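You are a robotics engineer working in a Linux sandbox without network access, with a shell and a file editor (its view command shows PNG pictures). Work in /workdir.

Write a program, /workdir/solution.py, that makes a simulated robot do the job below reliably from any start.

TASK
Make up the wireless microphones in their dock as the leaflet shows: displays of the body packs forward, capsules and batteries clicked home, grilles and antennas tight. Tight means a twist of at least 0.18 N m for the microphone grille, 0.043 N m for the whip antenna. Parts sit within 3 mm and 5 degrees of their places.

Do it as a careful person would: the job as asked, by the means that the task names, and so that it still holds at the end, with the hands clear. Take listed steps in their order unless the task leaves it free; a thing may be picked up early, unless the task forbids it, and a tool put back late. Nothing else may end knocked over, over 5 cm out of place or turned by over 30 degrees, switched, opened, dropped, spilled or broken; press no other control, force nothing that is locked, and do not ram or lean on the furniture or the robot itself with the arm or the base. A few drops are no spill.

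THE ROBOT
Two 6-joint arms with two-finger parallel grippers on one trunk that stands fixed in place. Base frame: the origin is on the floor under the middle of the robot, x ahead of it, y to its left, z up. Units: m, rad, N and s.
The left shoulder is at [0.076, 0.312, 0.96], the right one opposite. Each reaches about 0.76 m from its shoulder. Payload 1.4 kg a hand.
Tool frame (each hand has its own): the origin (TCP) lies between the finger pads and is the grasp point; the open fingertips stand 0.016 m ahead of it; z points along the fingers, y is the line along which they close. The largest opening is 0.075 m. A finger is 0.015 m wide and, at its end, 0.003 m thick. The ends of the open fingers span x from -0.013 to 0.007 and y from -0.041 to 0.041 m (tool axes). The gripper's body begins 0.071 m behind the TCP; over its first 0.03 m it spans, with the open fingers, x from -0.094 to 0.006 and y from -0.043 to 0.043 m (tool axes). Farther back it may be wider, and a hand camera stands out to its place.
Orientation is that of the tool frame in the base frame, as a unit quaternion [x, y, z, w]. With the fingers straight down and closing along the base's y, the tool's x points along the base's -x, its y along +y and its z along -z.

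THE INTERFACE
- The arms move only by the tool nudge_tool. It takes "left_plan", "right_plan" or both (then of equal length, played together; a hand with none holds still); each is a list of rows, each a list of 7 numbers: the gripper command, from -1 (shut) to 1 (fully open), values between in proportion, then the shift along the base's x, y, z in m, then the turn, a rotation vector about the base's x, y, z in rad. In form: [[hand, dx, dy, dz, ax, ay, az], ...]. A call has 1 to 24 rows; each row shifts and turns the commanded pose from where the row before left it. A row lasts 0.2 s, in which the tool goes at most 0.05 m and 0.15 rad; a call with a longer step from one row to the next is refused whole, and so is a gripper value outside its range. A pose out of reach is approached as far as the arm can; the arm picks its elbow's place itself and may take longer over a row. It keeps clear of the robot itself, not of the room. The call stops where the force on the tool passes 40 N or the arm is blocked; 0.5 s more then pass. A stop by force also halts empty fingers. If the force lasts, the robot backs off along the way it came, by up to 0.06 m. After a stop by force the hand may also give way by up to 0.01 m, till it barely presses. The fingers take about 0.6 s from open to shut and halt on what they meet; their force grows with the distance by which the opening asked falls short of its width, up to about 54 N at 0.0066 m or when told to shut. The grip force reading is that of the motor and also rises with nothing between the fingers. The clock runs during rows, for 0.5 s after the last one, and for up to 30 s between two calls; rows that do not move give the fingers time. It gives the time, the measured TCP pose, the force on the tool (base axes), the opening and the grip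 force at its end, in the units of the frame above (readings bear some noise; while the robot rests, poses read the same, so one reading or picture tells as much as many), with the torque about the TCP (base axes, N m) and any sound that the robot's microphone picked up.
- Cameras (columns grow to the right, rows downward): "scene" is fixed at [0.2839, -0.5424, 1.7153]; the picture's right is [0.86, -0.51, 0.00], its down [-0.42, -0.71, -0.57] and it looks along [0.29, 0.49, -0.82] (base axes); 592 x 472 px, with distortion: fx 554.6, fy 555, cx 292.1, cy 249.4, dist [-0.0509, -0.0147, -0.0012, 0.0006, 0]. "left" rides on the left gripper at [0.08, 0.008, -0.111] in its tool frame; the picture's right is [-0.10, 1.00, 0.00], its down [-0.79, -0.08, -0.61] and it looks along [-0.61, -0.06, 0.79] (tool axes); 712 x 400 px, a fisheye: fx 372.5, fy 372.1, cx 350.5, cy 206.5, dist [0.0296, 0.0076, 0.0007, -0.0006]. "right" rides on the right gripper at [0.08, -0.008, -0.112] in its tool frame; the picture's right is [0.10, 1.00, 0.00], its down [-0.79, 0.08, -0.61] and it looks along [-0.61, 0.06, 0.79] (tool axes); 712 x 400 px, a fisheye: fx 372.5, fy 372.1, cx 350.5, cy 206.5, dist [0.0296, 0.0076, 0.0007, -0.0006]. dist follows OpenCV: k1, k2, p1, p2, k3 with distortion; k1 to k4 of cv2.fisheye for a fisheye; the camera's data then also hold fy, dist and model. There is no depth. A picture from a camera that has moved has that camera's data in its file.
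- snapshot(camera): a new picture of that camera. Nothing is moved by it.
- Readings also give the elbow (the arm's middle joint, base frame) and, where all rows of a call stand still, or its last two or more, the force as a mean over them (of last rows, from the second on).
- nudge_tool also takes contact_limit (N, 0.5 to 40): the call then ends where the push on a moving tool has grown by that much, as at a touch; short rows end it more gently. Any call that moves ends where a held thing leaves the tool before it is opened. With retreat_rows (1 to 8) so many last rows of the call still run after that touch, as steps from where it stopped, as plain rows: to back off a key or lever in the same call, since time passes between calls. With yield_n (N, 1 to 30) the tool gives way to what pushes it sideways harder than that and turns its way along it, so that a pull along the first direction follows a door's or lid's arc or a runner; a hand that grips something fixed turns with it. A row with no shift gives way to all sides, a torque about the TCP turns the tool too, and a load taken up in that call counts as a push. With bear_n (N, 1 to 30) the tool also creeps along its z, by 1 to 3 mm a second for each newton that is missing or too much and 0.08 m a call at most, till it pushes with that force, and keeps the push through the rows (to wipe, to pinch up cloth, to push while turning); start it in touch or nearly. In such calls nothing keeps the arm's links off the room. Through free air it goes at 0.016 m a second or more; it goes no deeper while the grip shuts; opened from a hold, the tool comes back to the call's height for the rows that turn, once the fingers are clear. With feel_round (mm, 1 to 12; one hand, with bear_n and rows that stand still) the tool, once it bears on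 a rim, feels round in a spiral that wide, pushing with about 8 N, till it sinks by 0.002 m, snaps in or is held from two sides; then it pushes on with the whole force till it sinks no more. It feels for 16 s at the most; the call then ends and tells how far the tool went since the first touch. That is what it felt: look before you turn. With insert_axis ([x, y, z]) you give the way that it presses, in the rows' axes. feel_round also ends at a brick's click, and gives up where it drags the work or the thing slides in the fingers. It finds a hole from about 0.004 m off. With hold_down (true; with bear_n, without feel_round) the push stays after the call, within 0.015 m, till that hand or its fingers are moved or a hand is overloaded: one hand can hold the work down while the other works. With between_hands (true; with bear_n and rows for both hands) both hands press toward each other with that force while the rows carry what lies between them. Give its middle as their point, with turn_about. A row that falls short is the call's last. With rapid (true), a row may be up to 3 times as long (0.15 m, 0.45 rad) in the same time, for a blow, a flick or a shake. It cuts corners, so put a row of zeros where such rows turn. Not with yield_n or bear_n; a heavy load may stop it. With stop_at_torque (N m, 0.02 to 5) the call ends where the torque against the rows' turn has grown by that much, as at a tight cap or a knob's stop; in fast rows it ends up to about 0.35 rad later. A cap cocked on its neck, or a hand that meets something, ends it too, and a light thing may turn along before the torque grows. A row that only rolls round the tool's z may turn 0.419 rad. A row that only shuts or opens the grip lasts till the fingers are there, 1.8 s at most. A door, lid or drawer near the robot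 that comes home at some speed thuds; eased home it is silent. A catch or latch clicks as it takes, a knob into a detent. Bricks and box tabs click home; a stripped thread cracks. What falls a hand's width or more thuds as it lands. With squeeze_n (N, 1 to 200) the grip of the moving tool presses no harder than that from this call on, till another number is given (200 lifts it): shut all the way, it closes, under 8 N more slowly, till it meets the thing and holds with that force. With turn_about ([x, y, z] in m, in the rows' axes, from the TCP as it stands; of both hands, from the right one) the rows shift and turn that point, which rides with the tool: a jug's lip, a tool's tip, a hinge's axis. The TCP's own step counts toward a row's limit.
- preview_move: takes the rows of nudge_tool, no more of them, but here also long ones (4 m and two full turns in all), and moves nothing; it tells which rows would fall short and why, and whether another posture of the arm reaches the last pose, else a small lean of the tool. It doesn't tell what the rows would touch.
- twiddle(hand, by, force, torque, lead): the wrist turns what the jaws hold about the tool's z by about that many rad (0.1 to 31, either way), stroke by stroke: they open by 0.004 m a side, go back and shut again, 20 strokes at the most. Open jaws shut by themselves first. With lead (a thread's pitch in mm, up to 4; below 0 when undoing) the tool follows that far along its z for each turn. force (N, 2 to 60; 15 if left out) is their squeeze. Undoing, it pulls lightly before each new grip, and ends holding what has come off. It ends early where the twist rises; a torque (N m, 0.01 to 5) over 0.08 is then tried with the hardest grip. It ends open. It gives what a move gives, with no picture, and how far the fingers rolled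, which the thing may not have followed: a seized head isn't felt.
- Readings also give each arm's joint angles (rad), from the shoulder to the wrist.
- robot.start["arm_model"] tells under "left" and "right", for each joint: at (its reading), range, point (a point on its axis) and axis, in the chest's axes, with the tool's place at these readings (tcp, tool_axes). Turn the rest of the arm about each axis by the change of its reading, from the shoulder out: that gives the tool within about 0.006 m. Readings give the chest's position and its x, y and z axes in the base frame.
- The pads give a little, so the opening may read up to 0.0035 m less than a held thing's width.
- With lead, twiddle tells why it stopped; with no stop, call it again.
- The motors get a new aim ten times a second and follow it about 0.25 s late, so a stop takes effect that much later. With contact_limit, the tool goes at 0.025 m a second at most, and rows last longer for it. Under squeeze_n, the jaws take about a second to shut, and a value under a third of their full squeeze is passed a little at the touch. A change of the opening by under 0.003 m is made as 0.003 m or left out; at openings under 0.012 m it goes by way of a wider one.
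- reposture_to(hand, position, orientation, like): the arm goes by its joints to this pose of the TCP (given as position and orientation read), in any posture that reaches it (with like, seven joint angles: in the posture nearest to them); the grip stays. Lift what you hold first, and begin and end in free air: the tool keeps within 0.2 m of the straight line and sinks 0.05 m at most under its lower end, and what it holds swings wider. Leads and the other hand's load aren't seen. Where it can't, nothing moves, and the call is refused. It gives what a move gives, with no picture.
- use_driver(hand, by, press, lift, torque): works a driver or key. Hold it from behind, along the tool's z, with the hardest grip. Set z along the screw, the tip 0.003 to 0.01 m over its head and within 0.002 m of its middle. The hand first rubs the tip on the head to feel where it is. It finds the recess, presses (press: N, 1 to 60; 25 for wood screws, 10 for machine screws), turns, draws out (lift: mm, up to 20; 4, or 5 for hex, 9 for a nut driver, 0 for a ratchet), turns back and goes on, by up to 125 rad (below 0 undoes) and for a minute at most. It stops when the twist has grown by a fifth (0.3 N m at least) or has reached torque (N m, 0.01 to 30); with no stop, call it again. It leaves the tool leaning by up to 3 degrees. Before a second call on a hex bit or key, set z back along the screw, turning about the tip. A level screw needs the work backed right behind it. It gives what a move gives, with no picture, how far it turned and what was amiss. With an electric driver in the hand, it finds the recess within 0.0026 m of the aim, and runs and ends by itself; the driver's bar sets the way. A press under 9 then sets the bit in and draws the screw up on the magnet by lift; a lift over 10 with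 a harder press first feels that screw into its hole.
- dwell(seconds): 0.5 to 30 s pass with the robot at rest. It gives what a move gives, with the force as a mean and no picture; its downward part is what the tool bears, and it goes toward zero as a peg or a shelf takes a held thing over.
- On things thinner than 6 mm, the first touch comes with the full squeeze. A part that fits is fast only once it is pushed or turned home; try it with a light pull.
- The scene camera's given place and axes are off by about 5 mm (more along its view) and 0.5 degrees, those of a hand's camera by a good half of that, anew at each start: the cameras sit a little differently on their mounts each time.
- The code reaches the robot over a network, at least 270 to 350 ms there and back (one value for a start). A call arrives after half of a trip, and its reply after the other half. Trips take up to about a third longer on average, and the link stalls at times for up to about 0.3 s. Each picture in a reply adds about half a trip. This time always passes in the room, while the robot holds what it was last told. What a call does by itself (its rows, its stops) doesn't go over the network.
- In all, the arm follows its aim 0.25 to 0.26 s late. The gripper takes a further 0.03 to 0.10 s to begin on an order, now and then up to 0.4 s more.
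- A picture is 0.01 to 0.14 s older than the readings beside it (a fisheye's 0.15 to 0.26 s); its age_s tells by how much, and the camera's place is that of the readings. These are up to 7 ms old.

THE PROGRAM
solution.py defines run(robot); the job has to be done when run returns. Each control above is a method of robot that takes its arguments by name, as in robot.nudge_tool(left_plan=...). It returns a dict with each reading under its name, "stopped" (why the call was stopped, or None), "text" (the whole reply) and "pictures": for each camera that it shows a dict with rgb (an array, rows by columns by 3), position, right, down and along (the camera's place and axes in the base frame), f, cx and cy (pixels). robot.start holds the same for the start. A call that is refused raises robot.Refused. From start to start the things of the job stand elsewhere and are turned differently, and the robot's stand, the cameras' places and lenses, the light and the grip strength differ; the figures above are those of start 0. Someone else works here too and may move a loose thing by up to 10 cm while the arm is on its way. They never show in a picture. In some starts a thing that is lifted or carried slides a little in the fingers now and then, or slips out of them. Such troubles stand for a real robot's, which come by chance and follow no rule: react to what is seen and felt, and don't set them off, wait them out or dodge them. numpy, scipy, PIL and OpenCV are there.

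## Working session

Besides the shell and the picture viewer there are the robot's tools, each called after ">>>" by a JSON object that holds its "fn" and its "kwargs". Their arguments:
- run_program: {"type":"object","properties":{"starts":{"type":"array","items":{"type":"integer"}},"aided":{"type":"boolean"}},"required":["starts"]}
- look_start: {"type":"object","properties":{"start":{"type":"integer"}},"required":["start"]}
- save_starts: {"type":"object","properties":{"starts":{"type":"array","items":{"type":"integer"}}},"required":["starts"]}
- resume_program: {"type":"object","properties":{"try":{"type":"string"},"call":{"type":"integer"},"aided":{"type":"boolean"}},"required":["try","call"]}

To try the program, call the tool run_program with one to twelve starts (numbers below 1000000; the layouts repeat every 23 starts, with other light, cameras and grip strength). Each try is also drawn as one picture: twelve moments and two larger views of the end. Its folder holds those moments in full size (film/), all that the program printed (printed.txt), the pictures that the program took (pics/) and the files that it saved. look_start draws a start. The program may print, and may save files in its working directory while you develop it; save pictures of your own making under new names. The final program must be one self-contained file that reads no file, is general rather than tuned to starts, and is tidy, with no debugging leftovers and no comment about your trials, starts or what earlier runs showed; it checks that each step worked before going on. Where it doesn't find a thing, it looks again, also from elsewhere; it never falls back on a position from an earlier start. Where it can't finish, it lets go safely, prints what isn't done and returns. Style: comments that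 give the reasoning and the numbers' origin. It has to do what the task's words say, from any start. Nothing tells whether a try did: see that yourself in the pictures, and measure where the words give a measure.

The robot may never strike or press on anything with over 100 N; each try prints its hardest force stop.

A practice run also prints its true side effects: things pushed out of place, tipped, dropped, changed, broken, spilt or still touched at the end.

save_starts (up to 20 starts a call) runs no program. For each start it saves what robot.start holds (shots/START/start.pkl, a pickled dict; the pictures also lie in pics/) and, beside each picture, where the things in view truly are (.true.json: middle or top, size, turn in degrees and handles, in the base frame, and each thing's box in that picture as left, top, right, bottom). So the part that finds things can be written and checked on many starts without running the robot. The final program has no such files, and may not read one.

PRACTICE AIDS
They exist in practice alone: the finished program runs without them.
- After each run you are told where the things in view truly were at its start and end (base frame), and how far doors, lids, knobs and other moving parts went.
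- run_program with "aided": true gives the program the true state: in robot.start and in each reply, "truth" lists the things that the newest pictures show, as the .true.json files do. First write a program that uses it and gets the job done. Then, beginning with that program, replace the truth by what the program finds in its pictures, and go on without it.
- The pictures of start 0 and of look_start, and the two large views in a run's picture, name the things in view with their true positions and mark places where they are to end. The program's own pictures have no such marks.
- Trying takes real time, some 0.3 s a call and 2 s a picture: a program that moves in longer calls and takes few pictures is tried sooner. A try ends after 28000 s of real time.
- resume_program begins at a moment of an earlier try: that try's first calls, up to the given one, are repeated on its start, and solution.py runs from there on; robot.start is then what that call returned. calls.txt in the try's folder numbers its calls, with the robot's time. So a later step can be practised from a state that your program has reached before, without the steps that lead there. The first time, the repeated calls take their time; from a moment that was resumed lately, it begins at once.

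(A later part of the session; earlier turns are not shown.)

```bash
cd /workdir && cat src/c_vision.py src/c_vision2.py
```

```text
# ----------------------------------------------------------------------------
# Cameras
# ----------------------------------------------------------------------------
def camera_pose(picture):
    u, _, vt = np.linalg.svd(np.column_stack([picture['right'], picture['down'], picture['along']]))
    return pose(u @ vt, picture['position'])


class View:
    """A picture with its lens and the pose from which it was taken."""

    def __init__(self, picture, T):
        self.T, self.rgb = T, picture['rgb']
        self.focal = np.array([picture['f'], picture['fy']])
        self.middle = np.array([picture['cx'], picture['cy']])
        self.dist, self.fisheye = np.asarray(picture['dist'], float), picture['model'] == 'fisheye'
        self.size = np.array(self.rgb.shape[1::-1])

    @cached_property
    def smooth(self):
        return cv2.GaussianBlur(self.rgb.astype(np.float32), (0, 0), 0.7)

    @property
    def eye(self):
        return self.T[:3, 3]

    def stretch(self, angle):
        k, a2 = self.dist, np.minimum(angle ** 2, 2.5)
        return 1 + a2 * (k[0] + a2 * (k[1] + a2 * (k[2] + a2 * k[3])))

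    def project(self, points):
        c = (np.asarray(points, float) - self.eye) @ self.T[:3, :3]
        if self.fisheye:
            r = np.hypot(c[..., 0], c[..., 1]) + 1e-12
            angle = np.arctan2(r, c[..., 2])
            return c[..., :2] * (angle * self.stretch(angle) / r)[..., None] * self.focal + self.middle
        k1, k2, p1, p2, k3 = self.dist
        a, b = np.moveaxis(c[..., :2] / np.maximum(c[..., 2:], 1e-3), -1, 0)
        r2 = np.minimum(a * a + b * b, 1.0)
        k = 1 + r2 * (k1 + r2 * (k2 + r2 * k3))
        return np.stack([a * k + 2 * p1 * a * b + p2 * (r2 + 2 * a * a),
                         b * k + p1 * (r2 + 2 * b * b) + 2 * p2 * a * b], -1) * self.focal + self.middle

    def rates(self, points):
        """How each point's pixel moves for a twist (shift at the base's origin, turn) of what it lies on."""
        step = self.project(points + 1e-5 * np.eye(3)[:, None]) - self.project(points)
        slope = step.transpose(1, 2, 0) / 1e-5
        return np.concatenate([slope, np.cross(points[:, None], slope)], -1)

    def grain(self, point):
        """The size of a pixel at that point."""
        return np.linalg.norm(point - self.eye) / self.focal[0]

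    def rays(self, pixels):
        xy = (np.asarray(pixels, float).reshape(-1, 2) - self.middle) / self.focal
        if self.fisheye:
            bent = angle = np.linalg.norm(xy, axis=1) + 1e-12
            for _ in range(5):
                angle = bent / self.stretch(angle)
            c = np.c_[xy * (np.sin(angle) / bent)[:, None], np.cos(angle)]
        else:
            xy = cv2.undistortPoints(xy[:, None], np.eye(3), self.dist)[:, 0] if len(xy) else xy
            c = unit(np.c_[xy, np.ones(len(xy))])
        return c @ self.T[:3, :3].T

    def on_level(self, rays, z):
        return self.eye + rays * ((z - self.eye[2]) / np.minimum(rays[:, 2], -1e-3))[:, None]

    def shows(self, pixels, border=4):
        within = (pixels > border) & (pixels < self.size - 1 - border)
        return within[..., 0] & within[..., 1]

    def colours(self, pixels):
        """Colours at a 2-d array of pixel positions."""
        return cv2.remap(self.smooth, pixels.astype(np.float32), None, cv2.INTER_LINEAR,
                         borderMode=cv2.BORDER_REPLICATE)


def render(eye, rays, bodies):
    """Depth, colour and owner along these rays for a list of (shape, pose). An unknown colour is nan."""
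    depth, owner = np.full(len(rays), np.inf), np.full(len(rays), -1)
    on_table = rays[:, 2] * 1.0 < TABLE_Z - eye[2]
    colour = np.where(on_table[:, None], TABLE_COLOUR, np.nan)
    for index, (shape, T) in enumerate(bodies):
        R = T[:3, :3]
        to_centre = R @ shape.centre + T[:3, 3] - eye
        along = rays @ to_centre
        near = np.nonzero((to_centre @ to_centre - along ** 2 < shape.radius ** 2) & (along > -shape.radius))[0]
        if not len(near):
            continue
        local_eye, local_rays = (eye - T[:3, 3]) @ R, rays[near] @ R
        for solid in shape.solids:
            met, reach, face = solid.hits(local_eye, local_rays)
            front = reach < depth[near[met]]
            met = near[met[front]]
            depth[met], owner[met] = reach[front], index
            # The light comes from above, so upright faces are darker than level ones.
            colour[met] = solid.colour * (0.66 + 0.34 * solid.normals[face[front]] @ R[2])[:, None]
    return depth, colour, owner


class Edges:
    """Points on the visible edges of some of the bodies, with the change of colour expected across each."""

    def __init__(self, view, bodies, wanted, spacing):
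        ends, owner, trust = [np.zeros((0, 2, 3))], [], []
        for index in wanted:
            shape, T = bodies[index]
            eye = (view.eye - T[:3, 3]) @ T[:3, :3]
            for solid in shape.solids:
                if solid.trust:
                    ends.append(place(T, solid.outline(eye)))
                    owner += [index] * len(ends[-1])
                    trust += [solid.trust] * len(ends[-1])
        ends, owner, trust = np.vstack(ends), np.array(owner, int), np.array(trust)
        length = np.linalg.norm(np.diff(view.project(ends), axis=1)[:, 0], axis=1) / spacing
        count = np.clip(np.floor(length + np.arange(len(length)) * 0.618 % 1), 0, 80).astype(int)
        edge = np.repeat(np.arange(len(count)), count)
        part = (np.arange(len(edge)) - np.repeat(np.cumsum(count) - count, count) + 0.5) / count[edge]
        points = ends[edge, 0] + (ends[edge, 1] - ends[edge, 0]) * part[:, None]
        inside = view.shows(view.project(points))
        points, edge = points[inside], edge[inside]
        pixels, owner = view.project(points), owner[edge]
        along = unit(view.project(points + 1e-4 * unit(ends[edge, 1] - ends[edge, 0])) - pixels)
        normals = np.c_[-along[:, 1], along[:, 0]]
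        beside = pixels + np.array([1.2, -1.2, 3, -3])[:, None, None] * normals
        depth, colour, seen = (a.reshape(4, len(points), *a.shape[1:]) for a in render(view.eye, view.rays(beside), bodies))
        own = np.linalg.norm(points - view.eye, axis=1)
        hidden = ((depth < own - 2 * MM) & (seen != owner)).any(0) | (depth[:2].max(0) < own - 3 * MM)
        change = colour[0] - colour[1]
        unknown = np.isnan(change[:, 0])
        change = np.nan_to_num(change)
        contrast = np.linalg.norm(change, axis=1)
        # An edge within a body that has another close by is easily mistaken for that one.
        crowded = (seen[:2] == owner).all(0) & ~(np.linalg.norm(colour[2:] - colour[:2], axis=2) < 20).all(0)
        keep = ~hidden & ~crowded & ((contrast > 22) | unknown) & (seen[:2] == owner).any(0)
        self.weight = (trust[edge] * np.where(unknown, 0.4, np.minimum(contrast / 70, 1)))[keep]
        self.owner, self.normals, self.change = owner[keep], normals[keep], unit(change)[keep]
        self.local = points[keep]
        for index in np.unique(self.owner):
            self.local[self.owner == index] = place(inverse(bodies[index][1]), self.local[self.owner == index])

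    def points(self, bodies):
        T = np.array([T for _, T in bodies])[self.owner]
        return np.einsum('nij,nj->ni', T[:, :3, :3], self.local) + T[:, :3, 3]

    def search(self, view, pixels, reach):
        """The three best steps of the expected colour across each edge: offsets in pixels, and strengths up to 1."""
        at = np.arange(-np.ceil(reach.max()) - 1.5, np.ceil(reach.max()) + 1.6, 0.5)
        profile = view.colours(pixels[:, None] + at[:, None] * self.normals[:, None])
        slope = profile[:, 2:] - profile[:, :-2]
        size = np.linalg.norm(slope, axis=2)
        agreeing = np.maximum(np.einsum('nsk,nk->ns', slope, self.change), 0) ** 2 / (size + 1e-6)
        score = np.where(self.change.any(1)[:, None], agreeing, size)
        a, b, c = score[:, :-2], score[:, 1:-1], score[:, 2:]
        peak = (b > a) & (b >= c) & (b > 4) & (np.abs(at[2:-2]) <= reach[:, None])
        offset = at[2:-2] + peak * 0.25 * (a - c) / np.minimum(a - 2 * b + c, -1e-6)
        best = np.argsort(-b * peak, axis=1)[:, :3]
        return np.take_along_axis(offset, best, 1), np.minimum(np.take_along_axis(b * peak, best, 1) / 25, 1)


# ----------------------------------------------------------------------------
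# The estimate: one Kalman filter over a tree of frames. Its states are the
# errors of both arms and cameras and the pose of each thing in its parent, so
# a picture of a part in the hand and of its seat sharpens their difference.
# ----------------------------------------------------------------------------
def adjoint(R, origin):
    """Twist (shift at the base's origin, turn) for a shift and turn in axes R about a point."""
    A = np.zeros((6, 6))
    A[:3, :3] = A[3:, 3:] = R
    A[:3, 3:] = np.cross(origin, R.T).T
    return A


class Estimate:
    def __init__(self):
        self.x, self.cov = np.zeros(0), np.zeros((0, 0))

    def add(self, spread, mean=0.0):
        slot = slice(len(self.x), len(self.x) + len(spread))
        self.x, self.cov = np.pad(self.x, (0, len(spread))), np.pad(self.cov, (0, len(spread)))
        self.reset(slot, spread, mean)
        return slot

    def reset(self, slot, spread, mean=0.0):
        self.cov[slot], self.cov[:, slot], self.x[slot] = 0, 0, mean
        self.loosen(slot, spread)

    def loosen(self, slot, spread):
        self.cov[slot, slot] += np.diag(np.square(spread)) if np.ndim(spread) == 1 else spread @ spread.T

    def fade(self, slot, keep, spread):
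        """Let a passing error die away and a new one of that spread take its place."""
        self.x[slot] *= keep
        self.cov[slot] *= keep
        self.cov[:, slot] *= keep
        self.loosen(slot, np.asarray(spread) * np.sqrt(1 - keep ** 2))

    def observe(self, H, value, noise):
        gain = np.linalg.solve(H @ self.cov @ H.T + np.diag(np.square(noise)), H @ self.cov).T
        self.x = self.x + gain @ (value - H @ self.x)
        self.cov = self.cov - gain @ H @ self.cov


def spread_of(shift_mm, turn_deg):
    return np.r_[np.broadcast_to(shift_mm, 3) * MM, np.broadcast_to(turn_deg, 3) * DEG]


class Frame:
    """A pose in a parent frame (None: the room). Its error is counted in the parent's axes."""

    def __init__(self, estimate, parent, local, spread, shape=None):
        self.estimate, self.shape = estimate, shape
        self.slot = estimate.add(spread)
        self.put(parent, local, spread)

    def put(self, parent, local, spread, pivot=None):
        self.parent, self.origin = parent, local
        self.estimate.reset(self.slot, np.zeros(6))
        self.loosen(spread, pivot)

    def hang_on(self, parent, spread):
        """Change the parent and stay in place."""
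        self.put(parent, inverse(parent.T) @ self.T if parent else self.T, spread)

    def loosen(self, spread, pivot=None):
        """Add doubt. Its turns go about `pivot` (in the parent's frame), else about the shape's middle."""
        if pivot is None:
            pivot = place(self.local, self.shape.centre if self.shape else np.zeros(3))
        self.estimate.loosen(self.slot, adjoint(np.eye(3), pivot - self.local[:3, 3]) * spread)

    @property
    def local(self):
        return moved(self.origin, self.estimate.x[self.slot])

    @property
    def T(self):
        return self.parent.T @ self.local if self.parent else self.local

    def rates(self):
        """The frame's twist for each state of the estimate."""
        above = self.parent.T if self.parent else np.eye(4)
        A = self.parent.rates() if self.parent else np.zeros((6, len(self.estimate.x)))
        A[:, self.slot] = adjoint(above[:3, :3], (above @ self.local)[:3, 3])
        return A


def fit_edges(view, camera, frames, screens):
    """Move the estimate till the frames' edges lie on the picture's.

    `screens` are further (shape, pose) that only hide things. Gives the new covariance and, for each
    frame, the length of edge in view and the share of it that was found.
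    """
    estimate, count = camera.estimate, len(frames)
    start, cov, own = estimate.x.copy(), estimate.cov, np.zeros((count, 6))

    def posed():
        view.T = camera.T
        return [(f.shape, moved(f.T, own[i])) for i, f in enumerate(frames)] + screens

    bodies = posed()
    seeing = camera.rates()
    A = np.vstack([f.rates() - seeing for f in frames])
    about = np.array([adjoint(np.eye(3), T[:3, 3]) for _, T in bodies[:count]])
    prior = A @ cov @ A.T
    blocks = [slice(6 * i, 6 * i + 6) for i in range(count)]
    for i, b in enumerate(blocks):
        # Shading and shapes are never modelled exactly, so a picture may have a whole body some 0.4 pixels off.
        middle = place(bodies[i][1], frames[i].shape.centre)
        slack = adjoint(np.eye(3), middle) * spread_of(0.15, 0.25) * max(view.grain(middle) / (0.4 * MM), 1)
        prior[b, b] += slack @ slack.T
    twist, reach, edges, travel = np.zeros(6 * count), None, None, np.inf
    for final in (False,) * 6 + (True,):
        if travel > 1.5:
            edges, travel = Edges(view, bodies, range(count), 3.0), 0.0
        if not len(edges.owner):
            estimate.x = start
            return cov, np.zeros(count), np.zeros(count)
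        points = edges.points(bodies)
        J, pixels = np.einsum('nd,ndk->nk', edges.normals, view.rates(points)), view.project(points)
        mine = [edges.owner == i for i in range(count)]
        if reach is None:
            doubt = [np.sqrt(np.max(np.sum(J[m] @ prior[b, b] * J[m], 1), initial=0)) for m, b in zip(mine, blocks)]
            reach = np.clip(3 * np.array(doubt), 3.0, 36.0)
        offset, strength = edges.search(view, pixels, reach[edges.owner])
        offset += np.sum(J * twist.reshape(-1, 6)[edges.owner], 1)[:, None]
        before = twist
        # Each edge is drawn softly to its candidates; the softness shrinks as the pose settles.
        for softness in np.geomspace(0.6, 0.2, 6):
            scale = np.maximum(softness * reach, 0.6)[edges.owner, None]
            miss = offset - np.sum(J * twist.reshape(-1, 6)[edges.owner], 1)[:, None]
            share = strength * np.exp(-0.5 * (miss / scale) ** 2)
            share *= edges.weight[:, None] / (share.sum(1, keepdims=True) + 0.1) / (2 * scale) ** 2
            H, pull = np.zeros_like(prior), np.zeros(len(twist))
            for m, b in zip(mine, blocks):
                H[b, b], pull[b] = J[m].T @ (J[m] * share[m].sum(1)[:, None]), J[m].T @ (share * offset)[m].sum(1)
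            gain = np.linalg.inv(np.eye(len(twist)) + H @ prior)
            twist = prior @ gain @ pull
        estimate.x = start + cov @ A.T @ gain @ pull
        own = np.linalg.solve(about, (twist - A @ (estimate.x - start)).reshape(-1, 6, 1))[..., 0]
        bodies = posed()
        step = np.abs(np.sum(J * (twist - before).reshape(-1, 6)[edges.owner], 1)).max()
        travel += step
        if final or (reach.max() <= 3.0 and step < 0.5):
            break
        reach = np.maximum(reach * 0.55, 3.0)
    found = ((np.abs(miss) < 1.2) & (strength > 0.2)).any(1)
    length = np.array([edges.weight[m].sum() for m in mine])
    agreed = np.array([edges.weight[m & found].sum() for m in mine]) / np.maximum(length, 1e-9)
    lever = A @ cov
    cov = cov - lever.T @ gain @ H @ lever
    return (cov + cov.T) / 2, length, agreed


# ----------------------------------------------------------------------------
# Finding things by colour and shape. A pose is rated by how much better the
# thing's colours explain the pixels it would cover than what is known so far.
# ----------------------------------------------------------------------------
UNEXPLAINED = 7.0  # the misfit granted to a pixel that is like nothing known
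# For a pose: the evidence and the area in view, in pixels; the share of the thing that is in view; and
# the shares of that which have the thing's own colours and the table's.
Rating = namedtuple('Rating', 'evidence size shown match bare')


def tint(rgb):
    """Two hues and a brightness, on log scales: a shadow changes only the last."""
    c = np.log(np.asarray(rgb, np.float32) + 10)
    return np.stack([c[..., 0] - c[..., 1], c[..., 2] - c[..., 1], c.mean(-1)], -1)


def hue_miss(tints, hue, least, most):
    """The squared distance of seen hues from one that may be washed out or deepened by these factors."""
    r, b = tints[..., 0], tints[..., 1]
    deep = np.clip((r * hue[..., 0] + b * hue[..., 1]) / (hue[..., 0] ** 2 + hue[..., 1] ** 2 + 1e-9), least, most)
    return (r - deep * hue[..., 0]) ** 2 + (b - deep * hue[..., 1]) ** 2


def misfit(tints, expected):
    """How badly seen tints fit expected ones, in squared spreads. The spreads are those of the parts in many pictures."""
    light = tints[..., 2] - expected[..., 2]
    return (hue_miss(tints, expected, 0.6, 1.35) / (0.06 + 0.06 * np.hypot(expected[..., 0], expected[..., 1])) ** 2
            + ((light + 0.15) / 0.45) ** 2 + (np.maximum(np.abs(light + 0.15) - 0.6, 0) / 0.25) ** 2)


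def table_in(view):
    """The picture's tints, brought to the usual exposure, and how badly each fits the table.

    The table's own hue is taken from the picture, since a bright exposure washes it out.
    """
    tints, usual = tint(view.smooth), tint(TABLE_COLOUR)
    green = tints[(tints[..., 0] < -0.1) & (tints[..., 1] < -0.05) & (tints[..., 2] > 4.2)]
    own = np.median(green[::7], 0) if len(green) > 0.03 * view.size.prod() else usual
    tints[..., 2] += usual[2] - own[2]
    shade = np.maximum(np.abs(usual[2] - tints[..., 2] - 0.25) - 0.5, 0)
    return tints, hue_miss(tints, own, 0.85, 1.5) / 0.027 ** 2 + (shade / 0.1) ** 2


@cache
def swatches(shape):
    """Points spread evenly over a shape's outside, with their normals, the whole area, and their tints."""
    rng, solids = np.random.default_rng(0), [s for s in shape.solids if not s.flat]
    triangles = np.vstack([s.triangles for s in solids])
    owner = np.concatenate([[k] * len(s.triangles) for k, s in enumerate(solids)])
    normals = np.cross(triangles[:, 1] - triangles[:, 0], triangles[:, 2] - triangles[:, 0]) / 2
    normals *= np.sign(np.sum(normals * (triangles.mean(1) - [solids[k].corners.mean(0) for k in owner]), 1))[:, None]
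    area = np.linalg.norm(normals, axis=1)
    picked = rng.choice(len(area), 4000, p=area / area.sum())
    points = np.einsum('nk,nkd->nd', rng.dirichlet(np.ones(3), len(picked)), triangles[picked])
    normals, colours = unit(normals[picked]), np.array([s.colour for s in solids])[owner[picked]]
    outside = np.array([not s.vague for s in solids])[owner[picked]]
    for solid in shape.solids:
        depth = ((points + (not solid.flat) * 0.1 * MM * normals) @ solid.normals.T - solid.offsets).max(1)
        if solid.flat:
            colours[depth < 0.2 * MM] = solid.colour
            outside &= (depth > 0.2 * MM) | (not solid.vague)
        else:
            outside &= depth > 0
    points, normals, colours = points[outside], normals[outside], colours[outside]
    # Each next point is the one farthest from all before, so any leading share of them is spread evenly.
    order, apart = [0], np.full(len(points), np.inf)
    while len(order) < 400:
        apart = np.minimum(apart, np.linalg.norm(np.c_[points, 0.003 * normals] - np.r_[points[order[-1]], 0.003 * normals[order[-1]]], axis=1))
        order.append(apart.argmax())
    return points[order], normals[order], np.full(len(order), area.sum() * outside.mean()), tint(colours[order])


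class Canvas:
    """A picture together with the best account of each pixel so far: how far off it is and how badly it fits."""

    def __init__(self, view):
        self.view = view
        self.tints, self.table = table_in(view)
        self.misfit, self.depth = np.minimum(self.table, UNEXPLAINED), np.full(self.table.shape, np.inf)

    @cached_property
    def sights(self):
        """Each pixel's ray in the camera's own axes, which stay true while its pose is fitted."""
        return self.view.rays(np.stack(np.meshgrid(*map(np.arange, self.view.size)), -1)) @ self.view.T[:3, :3]

    def rays(self, at):
        return self.sights[at] @ self.view.T[:3, :3].T

    def under(self, pixels):
        """Row and column for each position, and whether it lies in the picture."""
        column, row = np.moveaxis(np.clip(np.rint(pixels), 0, self.view.size - 1).astype(int), -1, 0)
        return (row, column), self.view.shows(pixels, 1)

    def within(self, centre, radius):
        """The pixels whose rays pass through a ball."""
        to_centre = place(inverse(self.view.T), centre)
        along = self.sights @ to_centre
        return np.nonzero((to_centre @ to_centre - along ** 2 < radius ** 2) & (along > -radius))[0]

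    def covered(self, shape, T):
        """The pixels that a body would cover, with its depth there."""
        near = self.within(place(T, shape.centre), shape.radius)
        depth = render(self.view.eye, self.rays(near), [(shape, T)])[0]
        front = depth < self.depth.flat[near]
        return near[front], depth[front]

    def grown(self, at, pixels):
        mask = np.zeros(self.depth.shape, np.uint8)
        mask.flat[at] = 1
        return cv2.dilate(mask, cv2.getStructuringElement(cv2.MORPH_ELLIPSE, (2 * pixels + 1,) * 2)) > 0

    def paint(self, shape, T):
        """Let a known thing account for its pixels; the holder only for pale ones, since things stand in it."""
        at, depth = self.covered(shape, T)
        self.depth.flat[at] = depth
        self.misfit[self.grown(at, 2) & ((shape is not HOLDER) | (self.tints[..., 2] > 4.4))] = 0

    def blank(self, at, margin):
        """Leave out pixels that the robot may hide."""
        self.depth[self.grown(at, margin)] = 0

    def keep_to(self, outline):
        """Leave out what lies beyond the table, given points (x, y) that outline it."""
        on_level = self.view.on_level(self.rays(slice(None)), TABLE_Z)[:, :2]
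        self.depth.flat[~inside(outline, on_level, -0.01)] = 0

    def gain(self, at, own, mottled=False):
        """The evidence in each pixel for a thing that has this misfit there. For a mottled one, any strange pixel counts."""
        so_far = self.misfit[at]
        return np.maximum((so_far - own) / UNEXPLAINED, np.where(so_far < UNEXPLAINED, -0.8, 0.6 * mottled - 0.3))

    def dabs(self, shape, poses, count):
        """For a stack of poses: the swatches' places, the area in pixels that each shows, their distances and tints.

        Faces seen at a slant count for less than their area, since blur mixes them with their surroundings.
        """
        points, normals, areas, tints = (a[:count] for a in swatches(shape))
        points, normals = place(poses, points), normals @ poses[:, :3, :3].swapaxes(1, 2)
        sight = self.view.eye - points
        distance, facing = np.sqrt(np.einsum('pnd,pnd->pn', sight, sight)), np.einsum('pnd,pnd->pn', normals, sight)
        return points, np.maximum(facing, 0) ** 2 * areas / count * self.view.focal.prod() / distance ** 4, distance, tints

    def rate(self, shape, poses, count=400):
        points, area, distance, tints = self.dabs(shape, poses, count)
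        at, in_picture = self.under(self.view.project(points))
        shown = area * (in_picture & (distance < self.depth[at]))
        own, table, size = misfit(self.tints[at], tints), self.table[at], shown.sum(1) + 1e-6
        return Rating(np.sum(shown * self.gain(at, own, shape.mottled), 1), size, size / (area.sum(1) + 1e-5),
                      np.sum(shown * (own < np.minimum(table, UNEXPLAINED)), 1) / size,
                      np.sum(shown * (table < np.minimum(own, 4)), 1) / size)

    def stands_free(self, shape, T):
        """The share of a body's surroundings that is accounted for: it is low where the body is part of a larger one."""
        at = self.covered(shape, T)[0]
        around = self.grown(at, 5) & ~self.grown(at, 2)
        return np.mean(np.where(self.depth[around] == 0, 0.5, self.misfit[around] < UNEXPLAINED)) if around.any() else 0

    def search(self, shape, rest, allowed, rng):
        """The best poses, at up to six places, of a thing that rests in this way.

        Random poses are put where pixels have the thing's colours; the best at each place breeds, ever more finely.
        """
        coarse = (slice(None, None, 2),) * 2
        hues, shares = np.unique(swatches(shape)[3], axis=0, return_counts=True)
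        hopeful = np.any([self.gain(coarse, misfit(self.tints[coarse], hue)) > 0.3 for hue in hues[shares > 0.15 * shares.sum()]], 0)
        rows, columns = np.nonzero(hopeful & (self.depth[coarse] > 0))
        xy = self.view.on_level(self.view.rays(2 * np.c_[columns, rows]), TABLE_Z + place(rest, shape.centre)[2])[:, :2]
        xy = xy[allowed(xy)]
        if not len(xy):
            return np.zeros((0, 4, 4))
        # One seed for each cell of the table, so that small patches get as many tries as large ones.
        xy = xy[np.unique(np.rint(xy / (0.15 * shape.radius)), axis=0, return_index=True)[1]]
        count = min(20 * len(xy), 3000)
        tries = np.c_[xy[rng.integers(len(xy), size=count)], rng.uniform(0, 2 * np.pi, count)]

        def evidence(tries, swatch_count):
            poses = resting(shape, rest, tries[..., :2], tries[..., 2]).reshape(-1, 4, 4)
            return self.rate(shape, poses, swatch_count).evidence.reshape(tries.shape[:-1])

        first, best = evidence(tries, 60), []
        while len(best) < 6 and first.max() > 0:
            best.append(tries[first.argmax()])
            first[np.linalg.norm(tries[:, :2] - best[-1][:2], axis=1) < 0.6 * shape.radius] = 0
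        best = np.reshape(best, (-1, 3))
        for swatch_count, step in ((80, 0.8), (80, 0.5), (120, 0.3), (200, 0.16), (200, 0.09), (400, 0.05)):
            young = best[:, None] + step * np.array([0.3 * shape.radius, 0.3 * shape.radius, 0.7]) * rng.normal(size=(50, 3))
            young[:, 0] = young[:, 1] = best
            young[:, 1::4, 2] += np.pi
            best = young[np.arange(len(best)), evidence(young, swatch_count).argmax(1)]
        return resting(shape, rest, best[:, :2], best[:, 2])
```

```bash
cd /workdir && cat dev/dbg.py dev/aided.py dev/full.py dev/offline.py dev/fnd.py dev/feas.py dev/x13.py dev/ed.py; cat dev/fall.sh
```

```text
# ---------------- development helpers (not in the final program) ----------------
import pickle, time, os
np.set_printoptions(precision=1, suppress=True, linewidth=200)
TRUE_SHAPES = {'charging dock': DOCK, 'parts holder': HOLDER, 'microphone handle': HANDLE, 'red channel ring': RED_RING,
               'blue channel ring': BLUE_RING, 'microphone capsule': CAPSULE, 'microphone grille': GRILLE, 'whip antenna': ANTENNA,
               'slim battery': BATTERY, 'black body pack': BLACK_PACK, 'beige body pack': BEIGE_PACK, 'leaflet': LEAFLET}
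def true_pose(t):
    shape = TRUE_SHAPES[t['name']]; yaw = t['yaw'] * DEG
    if shape is LEAFLET: return shift(*t['centre'][:2], TABLE_Z) @ rot_z(yaw) @ shift(0, -0.0965, 0)
    if t['tilt'] < 20:
        return shift(*t['centre'][:2], t['foot_top_z'][0]) @ rot_z(yaw) @ shift(-shape.centre[0], -shape.centre[1], 0)
    return resting(shape, RESTS[shape][0], t['centre'], yaw + {HANDLE: 90, CAPSULE: 0, BATTERY: -90, ANTENNA: 0}[shape] * DEG)
def things_from_truth(world, truth):
    for t in truth:
        shape = TRUE_SHAPES.get(t['name'])
        if shape and not any(x.shape is shape and np.linalg.norm(x.middle[:2] - t['centre'][:2]) < .02 + .1*(x.shape is LEAFLET) for x in world.things):
            x = next(x for x in world.lost if x.shape is shape); world.lost.remove(x); world.things.append(x); x.rest_on(None, true_pose(t), RESTING)
def overlay(view, bodies, count, scale=2):
    im = cv2.resize(view.rgb, None, fx=scale, fy=scale, interpolation=cv2.INTER_CUBIC)
    e = Edges(view, bodies, range(count), 2.5)
    if len(e.owner):
        for u in (view.project(e.points(bodies)) + 0.5) * scale - 0.5:
            cv2.circle(im, (int(round(u[0] * 8)), int(round(u[1] * 8))), 5, (255, 255, 0), -1, cv2.LINE_8, 3)
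    return im[::-1, ::-1] if view.fisheye else im
class Spy:
    """Wraps the robot: logs calls."""
    def __init__(s, robot): s.r = robot; s.start = robot.start; s.Refused = robot.Refused; s.n = 0; s.truth = robot.start.get('truth'); s.log = []; s.t = 0
    def __getattr__(s, name):
        def call(**kw):
            r = getattr(s.r, name)(**kw); s.n += 1
            s.truth = r.get('truth'); s.last = r
            if name == 'snapshot': s.picture = r['pictures'][kw['camera']]
            s.log.append((name, kw, {k: v for k, v in r.items() if k != 'pictures'}))
            s.t = r.get('time', s.t)
            extra = [l for l in r['text'].split('\n') if not l.startswith(('time', 'left', 'right', 'chest', 'taken'))]
            if name != 'snapshot' and (r['stopped'] or any(w in r['text'] for w in ('sound', 'short', 'heard', 'click'))): print('   [%d] %s' % (s.n, ' | '.join(extra)[:400]))
            return r
        return call
LOOKS = [0]
_look = World.look
def look_logged(self, arm=None):
    t0 = time.process_time(); before = {t: t.T for t in self.things}
    seen = _look(self, arm); LOOKS[0] += 1; k = LOOKS[0]; view = self.view; side = arm.side if arm else 'scene'
    a = arm or self.arms[0]
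    bodies = [(t.shape, t.T) for t in self.things] + a.bodies()[::-1] + a.partner.bodies()
    os.makedirs('ov', exist_ok=True)
    cv2.imwrite('ov/%03d.jpg' % k, overlay(view, bodies, len(self.things) + 2)[..., ::-1])
    pickle.dump(dict(picture=self.robot.picture, T=view.T, bodies=[(s.name, T) for s, T in bodies], truth=self.robot.truth, width=a.width, side=side), open('ov/%03d.pkl' % k, 'wb'))
    bad = ['%s %.0f/%.2f' % (f.shape.name, n, a) for f, (n, a) in seen.items() if n > 8 and a < 0.6]
    news = ['-' + t.name for t in before if t not in self.things] + ['+' + t.name for t in self.things if t not in before] + ['~' + t.name for t in self.things if t in before and t.loose and not same_pose(t.shape, before[t], t.T)]
    print('   look %d [%d] %s %.1fs' % (k, self.robot.n, side, time.process_time() - t0), 'poor:' + ', '.join(bad) if bad else '', ' '.join(news) if k > 2 else '')
    return seen
World.look = look_logged
def vs_truth(world, thing):
    c = [t for t in world.robot.truth or [] if TRUE_SHAPES.get(t['name']) is thing.shape]
    if not c: return 'no truth'
    t = min(c, key=lambda t: np.linalg.norm(t['centre'] - thing.middle))
    return 'true %s c=%s z=%s yaw %s tilt %s; est-true %s' % (thing.name, t['centre'], t['foot_top_z'], t['yaw'], t['tilt'], (thing.middle - t['centre']) * 1e3)
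def _ids(robot):
    ids = {k: v for k, v in globals().items() if isinstance(v, (Shape, Grasps, Fit)) or (isinstance(v, type) and v.__module__ == Shape.__module__)}
    ids.update({'f0': FINGERS[0], 'f1': FINGERS[1], 'robot': robot}); ids.update({'fit%d' % i: f for i, f in enumerate(FITS.values())}); return ids
def checkpoint(robot, obj):
    back = {id(v): k for k, v in _ids(robot).items()}
    class P(pickle.Pickler):
        def persistent_id(s, o): return back.get(id(o))
    with open('ck%d.pkl' % robot.n, 'wb') as f: P(f).dump(obj)
    print('CHECKPOINT', robot.n)
def restore(robot, run, n):
    import glob; ids = _ids(robot)
    class U(pickle.Unpickler):
        def persistent_load(s, k): return ids[k]
    robot.n = n
    return U(open(glob.glob('/workdir/runs/%s*/ck%d.pkl' % (run, n))[0], 'rb')).load()
def tr(world, *things):
    out = []
    for thing in things:
        c = [t for t in world.robot.truth or [] if TRUE_SHAPES.get(t['name']) is thing.shape]
        t = min(c, key=lambda t: np.linalg.norm(t['centre'] - thing.middle)) if c else None
        out.append('%s(%.0f %.0f %.0f y%.0f t%.0f)' % (thing.name[:6], *np.array(t['centre']) * 1e3, t['yaw'], t['tilt']) if t else '-')
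    return ' '.join(out)
import builtins
_OUT = []
def print(*a, **k):
    if not _OUT: _OUT.append(open('dbg.txt', 'w', buffering=1) if '/runs/' in os.getcwd() or not os.path.exists('NOTES.md') else None)
    builtins.print(*a, file=_OUT[0])
MISS = []
_learn = Lag.learn
def learn_logged(self, q, lean, lag, travelled):
    MISS.append(np.r_[travelled, jacobian(self.side, q)[:3] @ (self.at(q, lean) - lag) * 1e3]); _learn(self, q, lean, lag, travelled)
Lag.learn = learn_logged
def lag_report(w):
    M = np.array(MISS)
    for lo, hi in ((0, .03), (.03, .3), (.3, 9)):
        m = M[(M[:, 0] >= lo) & (M[:, 0] < hi)]
        if len(m): print('moves %.2f-%.2f: n=%d rms' % (lo, hi, len(m)), np.sqrt((m[:, 1:] ** 2).mean(0)), 'max', np.abs(m[:, 1:]).max(0))
    for a in w.arms: print(a.side, a.lag.estimate.x[:24].reshape(4, 6) * 1e3)
def _survey(self):
    w = self.world; things_from_truth(w, w.robot.truth)
    for arm, s in zip(w.arms, (1, -1)):
        for hd, r, z, t, roll in ((-0.5, 0.36, 0.97, 15, 0), (-0.55, 0.45, 0.96, 35, -0.5), (0.1, 0.42, 0.95, 25, -0.7), (-0.6, 0.54, 0.93, 50, 0.1)):
            T = shift(BASE[arm.side][0] + r * np.cos(hd), BASE[arm.side][1] + s * r * np.sin(hd), z) @ leaning(s * (hd + roll), t * DEG)
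            if w.room(arm, arm.joints(T)[None], .075)[0] < .025: continue
            self.travel(arm, arm.joints(T)); v = w.snap(arm); things_from_truth(w, w.robot.truth); w.look(arm, v)
        self.park(arm)
Job.survey = _survey
def _loose(self, shape):
    w = self.world
    want = 1 + (shape in (HANDLE, CAPSULE, GRILLE, ANTENNA, BATTERY))
    stale = [t for t in w.all(shape) if t.seat is None and not t.parent]
    w.robot.snapshot(camera='scene')
    c = [t for t in w.robot.truth if TRUE_SHAPES.get(t['name']) is shape]
    for t in stale:
        if len(c) == want and min(np.linalg.norm(t.middle - x['centre']) for x in c) > .015: w.things.remove(t); print('stale', t.name)
    if len(w.all(shape)) < want: things_from_truth(w, c)
    return [t for t in w.all(shape) if t.seat is None]
Job.loose = _loose
World.forget = lambda self, thing: self.things.remove(thing)
def _spots(self, thing):
    grid = np.stack(np.meshgrid(np.arange(0.3, 0.62, 0.02), np.arange(-0.6, 0.61, 0.02), [TABLE_Z + 0.008]), -1).reshape(-1, 3)
    free = np.min([t.shape.distance(place(inverse(t.T), grid)) for t in self.things if t is not thing], 0) - thing.shape.radius
    if not hasattr(self, 'hull'): self.hull = ConvexHull([t.middle[:2] for t in self.things]).equations
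    inside = (grid[:, :2] @ self.hull[:, :2].T + self.hull[:, 2]).max(1) < 0.03 - thing.shape.radius
    grid, free = grid[(free > 0.015) & inside], free[(free > 0.015) & inside]
    if not len(grid): return []
    wanted = [(0.36, 0), (0.48, 0)] + [(x, s * y) for s in (1, -1) for x, y in ((0.36, 0.17), (0.34, 0.36), (0.48, 0.2), (0.46, 0.44), (0.58, 0.32))]
    picks = {np.argmin(np.linalg.norm(grid[:, :2] - w, axis=1) - 2 * np.minimum(free, 0.06)) for w in wanted}
    return grid[sorted(picks), :2]
World.free_spots = _spots
def run(robot):
    Job(Spy(robot)).work()
# offline world from a saved start
import sys,pickle,json,glob
sys.path[:0]=['dev']
def load(*extra):
    G={}
    src=''.join(open(f).read() for f in sorted(glob.glob('/workdir/src/[a-y]_*.py'))+['/workdir/dev/dbg.py',*extra])
    open('/tmp/all.py','w').write(src); exec(compile(src,'/tmp/all.py','exec'),G); G['World'].look=G['_look']; return G
class Fake:
    class Refused(Exception): pass
    def __init__(s,n):
        s.start=pickle.load(open(f'/workdir/shots/{n}/start.pkl','rb'))
        s.truth=[t for c in ('scene','left','right') for t in json.load(open(f'/workdir/shots/{n}/pics/000_{c}.true.json'))['things']]
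# offline survey replay: python3 dev/fnd.py [-v] starts...
from offline import *
G=load(); globals().update(G)
import builtins,time; print=builtins.print
class Replay:
    def __init__(s,n):
        s.start,s.out=pickle.load(open(sorted(glob.glob(f'/workdir/runs/*_start{n}/survey.pkl'))[-1],'rb'))
        s.truth=Fake(int(n)%23).truth
    def snapshot(s,camera): return {'pictures':{camera:s.now['picture']}}
def errors(w,truth):
    """per thing error after the best rigid alignment in the plane"""
    pairs=[]
    for t in w.things:
        c=[x for x in truth if TRUE_SHAPES.get(x['name']) is t.shape]
        if c: pairs.append((t,min(c,key=lambda x:np.linalg.norm(x['centre']-t.middle))))
    if not pairs: return []
    P=np.array([t.middle[:2] for t,_ in pairs]); Q=np.array([x['centre'][:2] for _,x in pairs]); ok=np.linalg.norm(P-Q,axis=1)<.04
    if ok.sum()>=3:
        a=(P-P[ok].mean(0))@[1,1j]; b=(Q-Q[ok].mean(0))@[1,1j]; r=np.sum((b*a.conj())[ok]); r/=abs(r); e=abs(a*r-b); dy=np.angle(r)
    else: e=np.linalg.norm(P-Q,axis=1); dy=0
    out=[]
    for (t,x),d in zip(pairs,e):
        flag=''
        if t.shape in (DOCK,HOLDER,BLACK_PACK,BEIGE_PACK):
            y=wrap(np.arctan2(t.T[1,0],t.T[0,0])+dy-x['yaw']*DEG)/DEG
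            if t.shape is HOLDER: y=(y+90)%180-90
            if abs(y)>4: flag+=' yaw%+.0f'%y
        if t.shape is HANDLE:
            y=wrap(np.arctan2(t.T[1,2],t.T[0,2])+dy-(x['yaw']+90)*DEG)/DEG
            if abs(y)>4: flag+=' yaw%+.0f'%y
        tilt=angle_between(t.T[:3,2],UP)/DEG
        if abs(tilt-x['tilt'])>15 or abs(t.middle[2]-x['centre'][2])>.005: flag+=' tilt%.0f/%.0f'%(tilt,x['tilt'])
        out.append((t,d*1e3,flag))
    return out
def draw(w,view):
    im=view.rgb.copy()
    bodies=[(t.shape,t.T) for t in w.things]
    if bodies:
        e=Edges(view,bodies+[b for a in w.arms for b in a.bodies()],range(len(bodies)),2.)
        if len(e.owner):
            for u in view.project(e.points(bodies)): cv2.circle(im,(int(u[0]*8),int(u[1]*8)),4,(255,0,255),-1,cv2.LINE_8,3)
    return cv2.resize(im,(640,360),interpolation=cv2.INTER_AREA)
def replay(n,verbose=False,hook=None):
    r=Replay(n); w=World(r); ims=[]; t0=time.process_time()
    for k,o in enumerate(r.out if len(r.out)!=9 or r.out[1]["reply"]["left_joint angles"][0]>0 else [r.out[i] for i in (0,2,3,4,1,6,7,8,5)]):
        r.now=o
        for a,l in zip(w.arms,o['lean']): a.take(o['reply'] if 'left_position' in o['reply'] else o['moved']); a.lean=l
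        arm={a.side:a for a in w.arms}.get(o['camera'])
        seen=w.look(arm)
        if hook: hook(w,seen,o)
        if verbose:
            print(k,o['camera'],'%.1fs'%(time.process_time()-t0),'lost',[t.name for t in w.lost],'| off',['%s %.0f%s'%(t.name,d,f) for t,d,f in errors(w,r.truth) if d>6 or f],'| poor',['%s %.0f/%.2f'%(t.name,*v) for t,v in seen.items() if v[0]>5 and v[1]<.55])
            ims.append(draw(w,w.view))
    E=errors(w,r.truth)
    print(n,'%.0fs'%(time.process_time()-t0),'rms %.1f'%np.sqrt(np.mean([d*d for _,d,_ in E if d<10])),'lost',[t.name for t in w.lost],'off',['%s %.0f%s'%(t.name,d,f) for t,d,f in E if d>3 or f],flush=True)
    if verbose: cv2.imwrite('/workdir/view/a.png',np.vstack([np.hstack(ims[i:i+3]) for i in range(0,9,3)])[...,::-1])
    return w
if __name__=='__main__':
    for n in sys.argv[1:]:
        if n!='-v': replay(n,'-v' in sys.argv)
from offline import *
import sys,time
G=load('/workdir/dev/aided.py'); globals().update(G)
import builtins; print=builtins.print
for n in map(int,sys.argv[1:]):
    r=Fake(n); job=Job(r); w=job.world; things_from_truth(w,r.truth); t0=time.time()
    w.all(DOCK)[0].seat=job.dock; out=[]
    for seat in job.seats:
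        loose=sorted([t for t in w.all(seat.shape) if t.seat is None],key=lambda t:np.linalg.norm(t.middle-seat.at(0)[:3,3]))
        tag=seat.name[2]+seat.shape.name[:3]
        if not loose: thing=Thing(w,seat.shape,np.eye(4),RESTING); w.things.append(thing); s='unseen'
        else:
            thing,legs=next(((t,l) for t in loose for l in [job.plan(t,seat)] if l),(loose[0],None))
            if legs: s=''.join('LR'[l[0]] for l in legs)+'%.0f'%max(max(l[2].best()[l[0],l[1]],l[3].best()[l[0],l[1]]) for l in legs)
            else: s='NONE(pick %d seat %d)'%(np.isfinite(Station(w,thing,thing.T).check().best()).sum(),np.isfinite(seat.station(thing).check().best()).sum())
            if legs and seat.shape is CAPSULE:
                a,g,_,e=legs[-1]; s+='/%.0fN'%hardest_push(w.arms[a].side,e.q[a,0,e.cost[a,:,g].argmin(),g],np.zeros(3))
        thing.seat=seat; thing.rest_on(seat.below.part,seat.home,seat.fit.play)
        if seat.shape in TURNING:
            sw=min((Swings(w,a,thing.T,TURNING[seat.shape]).widest() for a in w.arms),key=lambda s:s[0]); s+='/sw%.0f'%((sw[3]-sw[2])/DEG) if sw[0]<NO else '/NOSWING'
        if seat.shape is GRILLE:
            p=plan_pair(w,thing.parent,thing,thing.parent.T,w.arms); s+='/p%.0f'%p[0]+(':%.0f'%((p[3][3]-p[3][2])/DEG) if p[0]<NO else '')
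        if seat.shape is BATTERY:
            st=Station(w,thing,seat.at(0),.045,0,PRESSES[BATTERY],pushing=True).check()
            a,v,g=np.unravel_index(st.cost.argmin(),st.cost.shape); s+='/pr%.0f:%.0fN'%(st.cost.min(),hardest_push(w.arms[a].side,st.q[a,0,v,g],FINGER_EDGE))
        out.append(tag+' '+s)
    print(n,'%.0fs'%(time.time()-t0),' | '.join(out),flush=True)
OVERVIEWS = np.array([[0.3, 0.4, 1.1, 1.3, 0.4, 1.8], [-0.6, 0.2, 1.6, 1.2, 0.8, 1.6], [-0.4, -0.2, 1.8, 1.2, 0.2, 1.8],
                      [-0.7, 0.0, 1.55, 1.3, 0.0, 0.0]])
PARKED = np.array([0.8, -0.2, 1.7, 1.3, 0.0, 0.0])
def run(robot):
    robot = Spy(robot); w = World(robot); h = Hands(w); out = []
    def shot(c):
        robot.snapshot(camera=c)
        out.append(dict(camera=c, picture=robot.picture, truth=robot.truth, reply=robot.log[-2][2], lean=[a.lean for a in w.arms]))
    M = {'left': np.ones(6), 'right': np.array([-1, 1, 1, 1, -1, -1])}
    for arm in w.arms:
        arm.follow([arm.q + [0, -0.1, -0.15, 0.05, 0, 0]])
        h.travel(arm, PARKED * M[arm.side])
    shot('scene')
    for arm in w.arms:
        for q in OVERVIEWS:
            h.travel(arm, q * M[arm.side]); shot(arm.side)
        h.travel(arm, PARKED * M[arm.side])
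    pickle.dump((robot.start, out), open('survey.pkl', 'wb'))
    builtins.print('t', robot.t)
def edit(p,*pairs):
    p=p if p.startswith('/') else '/workdir/'+p
    s=open(p).read()
    for a,b in pairs:
        assert s.count(a)==1,(s.count(a),a)
        s=s.replace(a,b)
    open(p,'w').write(s)
def between(p,a,b,new):
    p=p if p.startswith('/') else '/workdir/'+p
    s=open(p).read(); i=s.index(a); j=s.index(b,i) if b else len(s)
    open(p,'w').write(s[:i]+new+s[j:])
#!/bin/sh
cd /workdir; export OPENBLAS_NUM_THREADS=1
L=$(ls -d runs/*_start*/survey.pkl | sed 's/.*_start//; s/\/.*//' | sort -un); A=$(echo "$L" | awk 'NR%2'); B=$(echo "$L" | awk 'NR%2==0')
python3 dev/fnd.py $A > /tmp/o1 2>&1 & python3 dev/fnd.py $B > /tmp/o2 2>&1; wait; cat /tmp/o1 /tmp/o2 | grep -v "^   register" | sort -n | cut -c1-250
```

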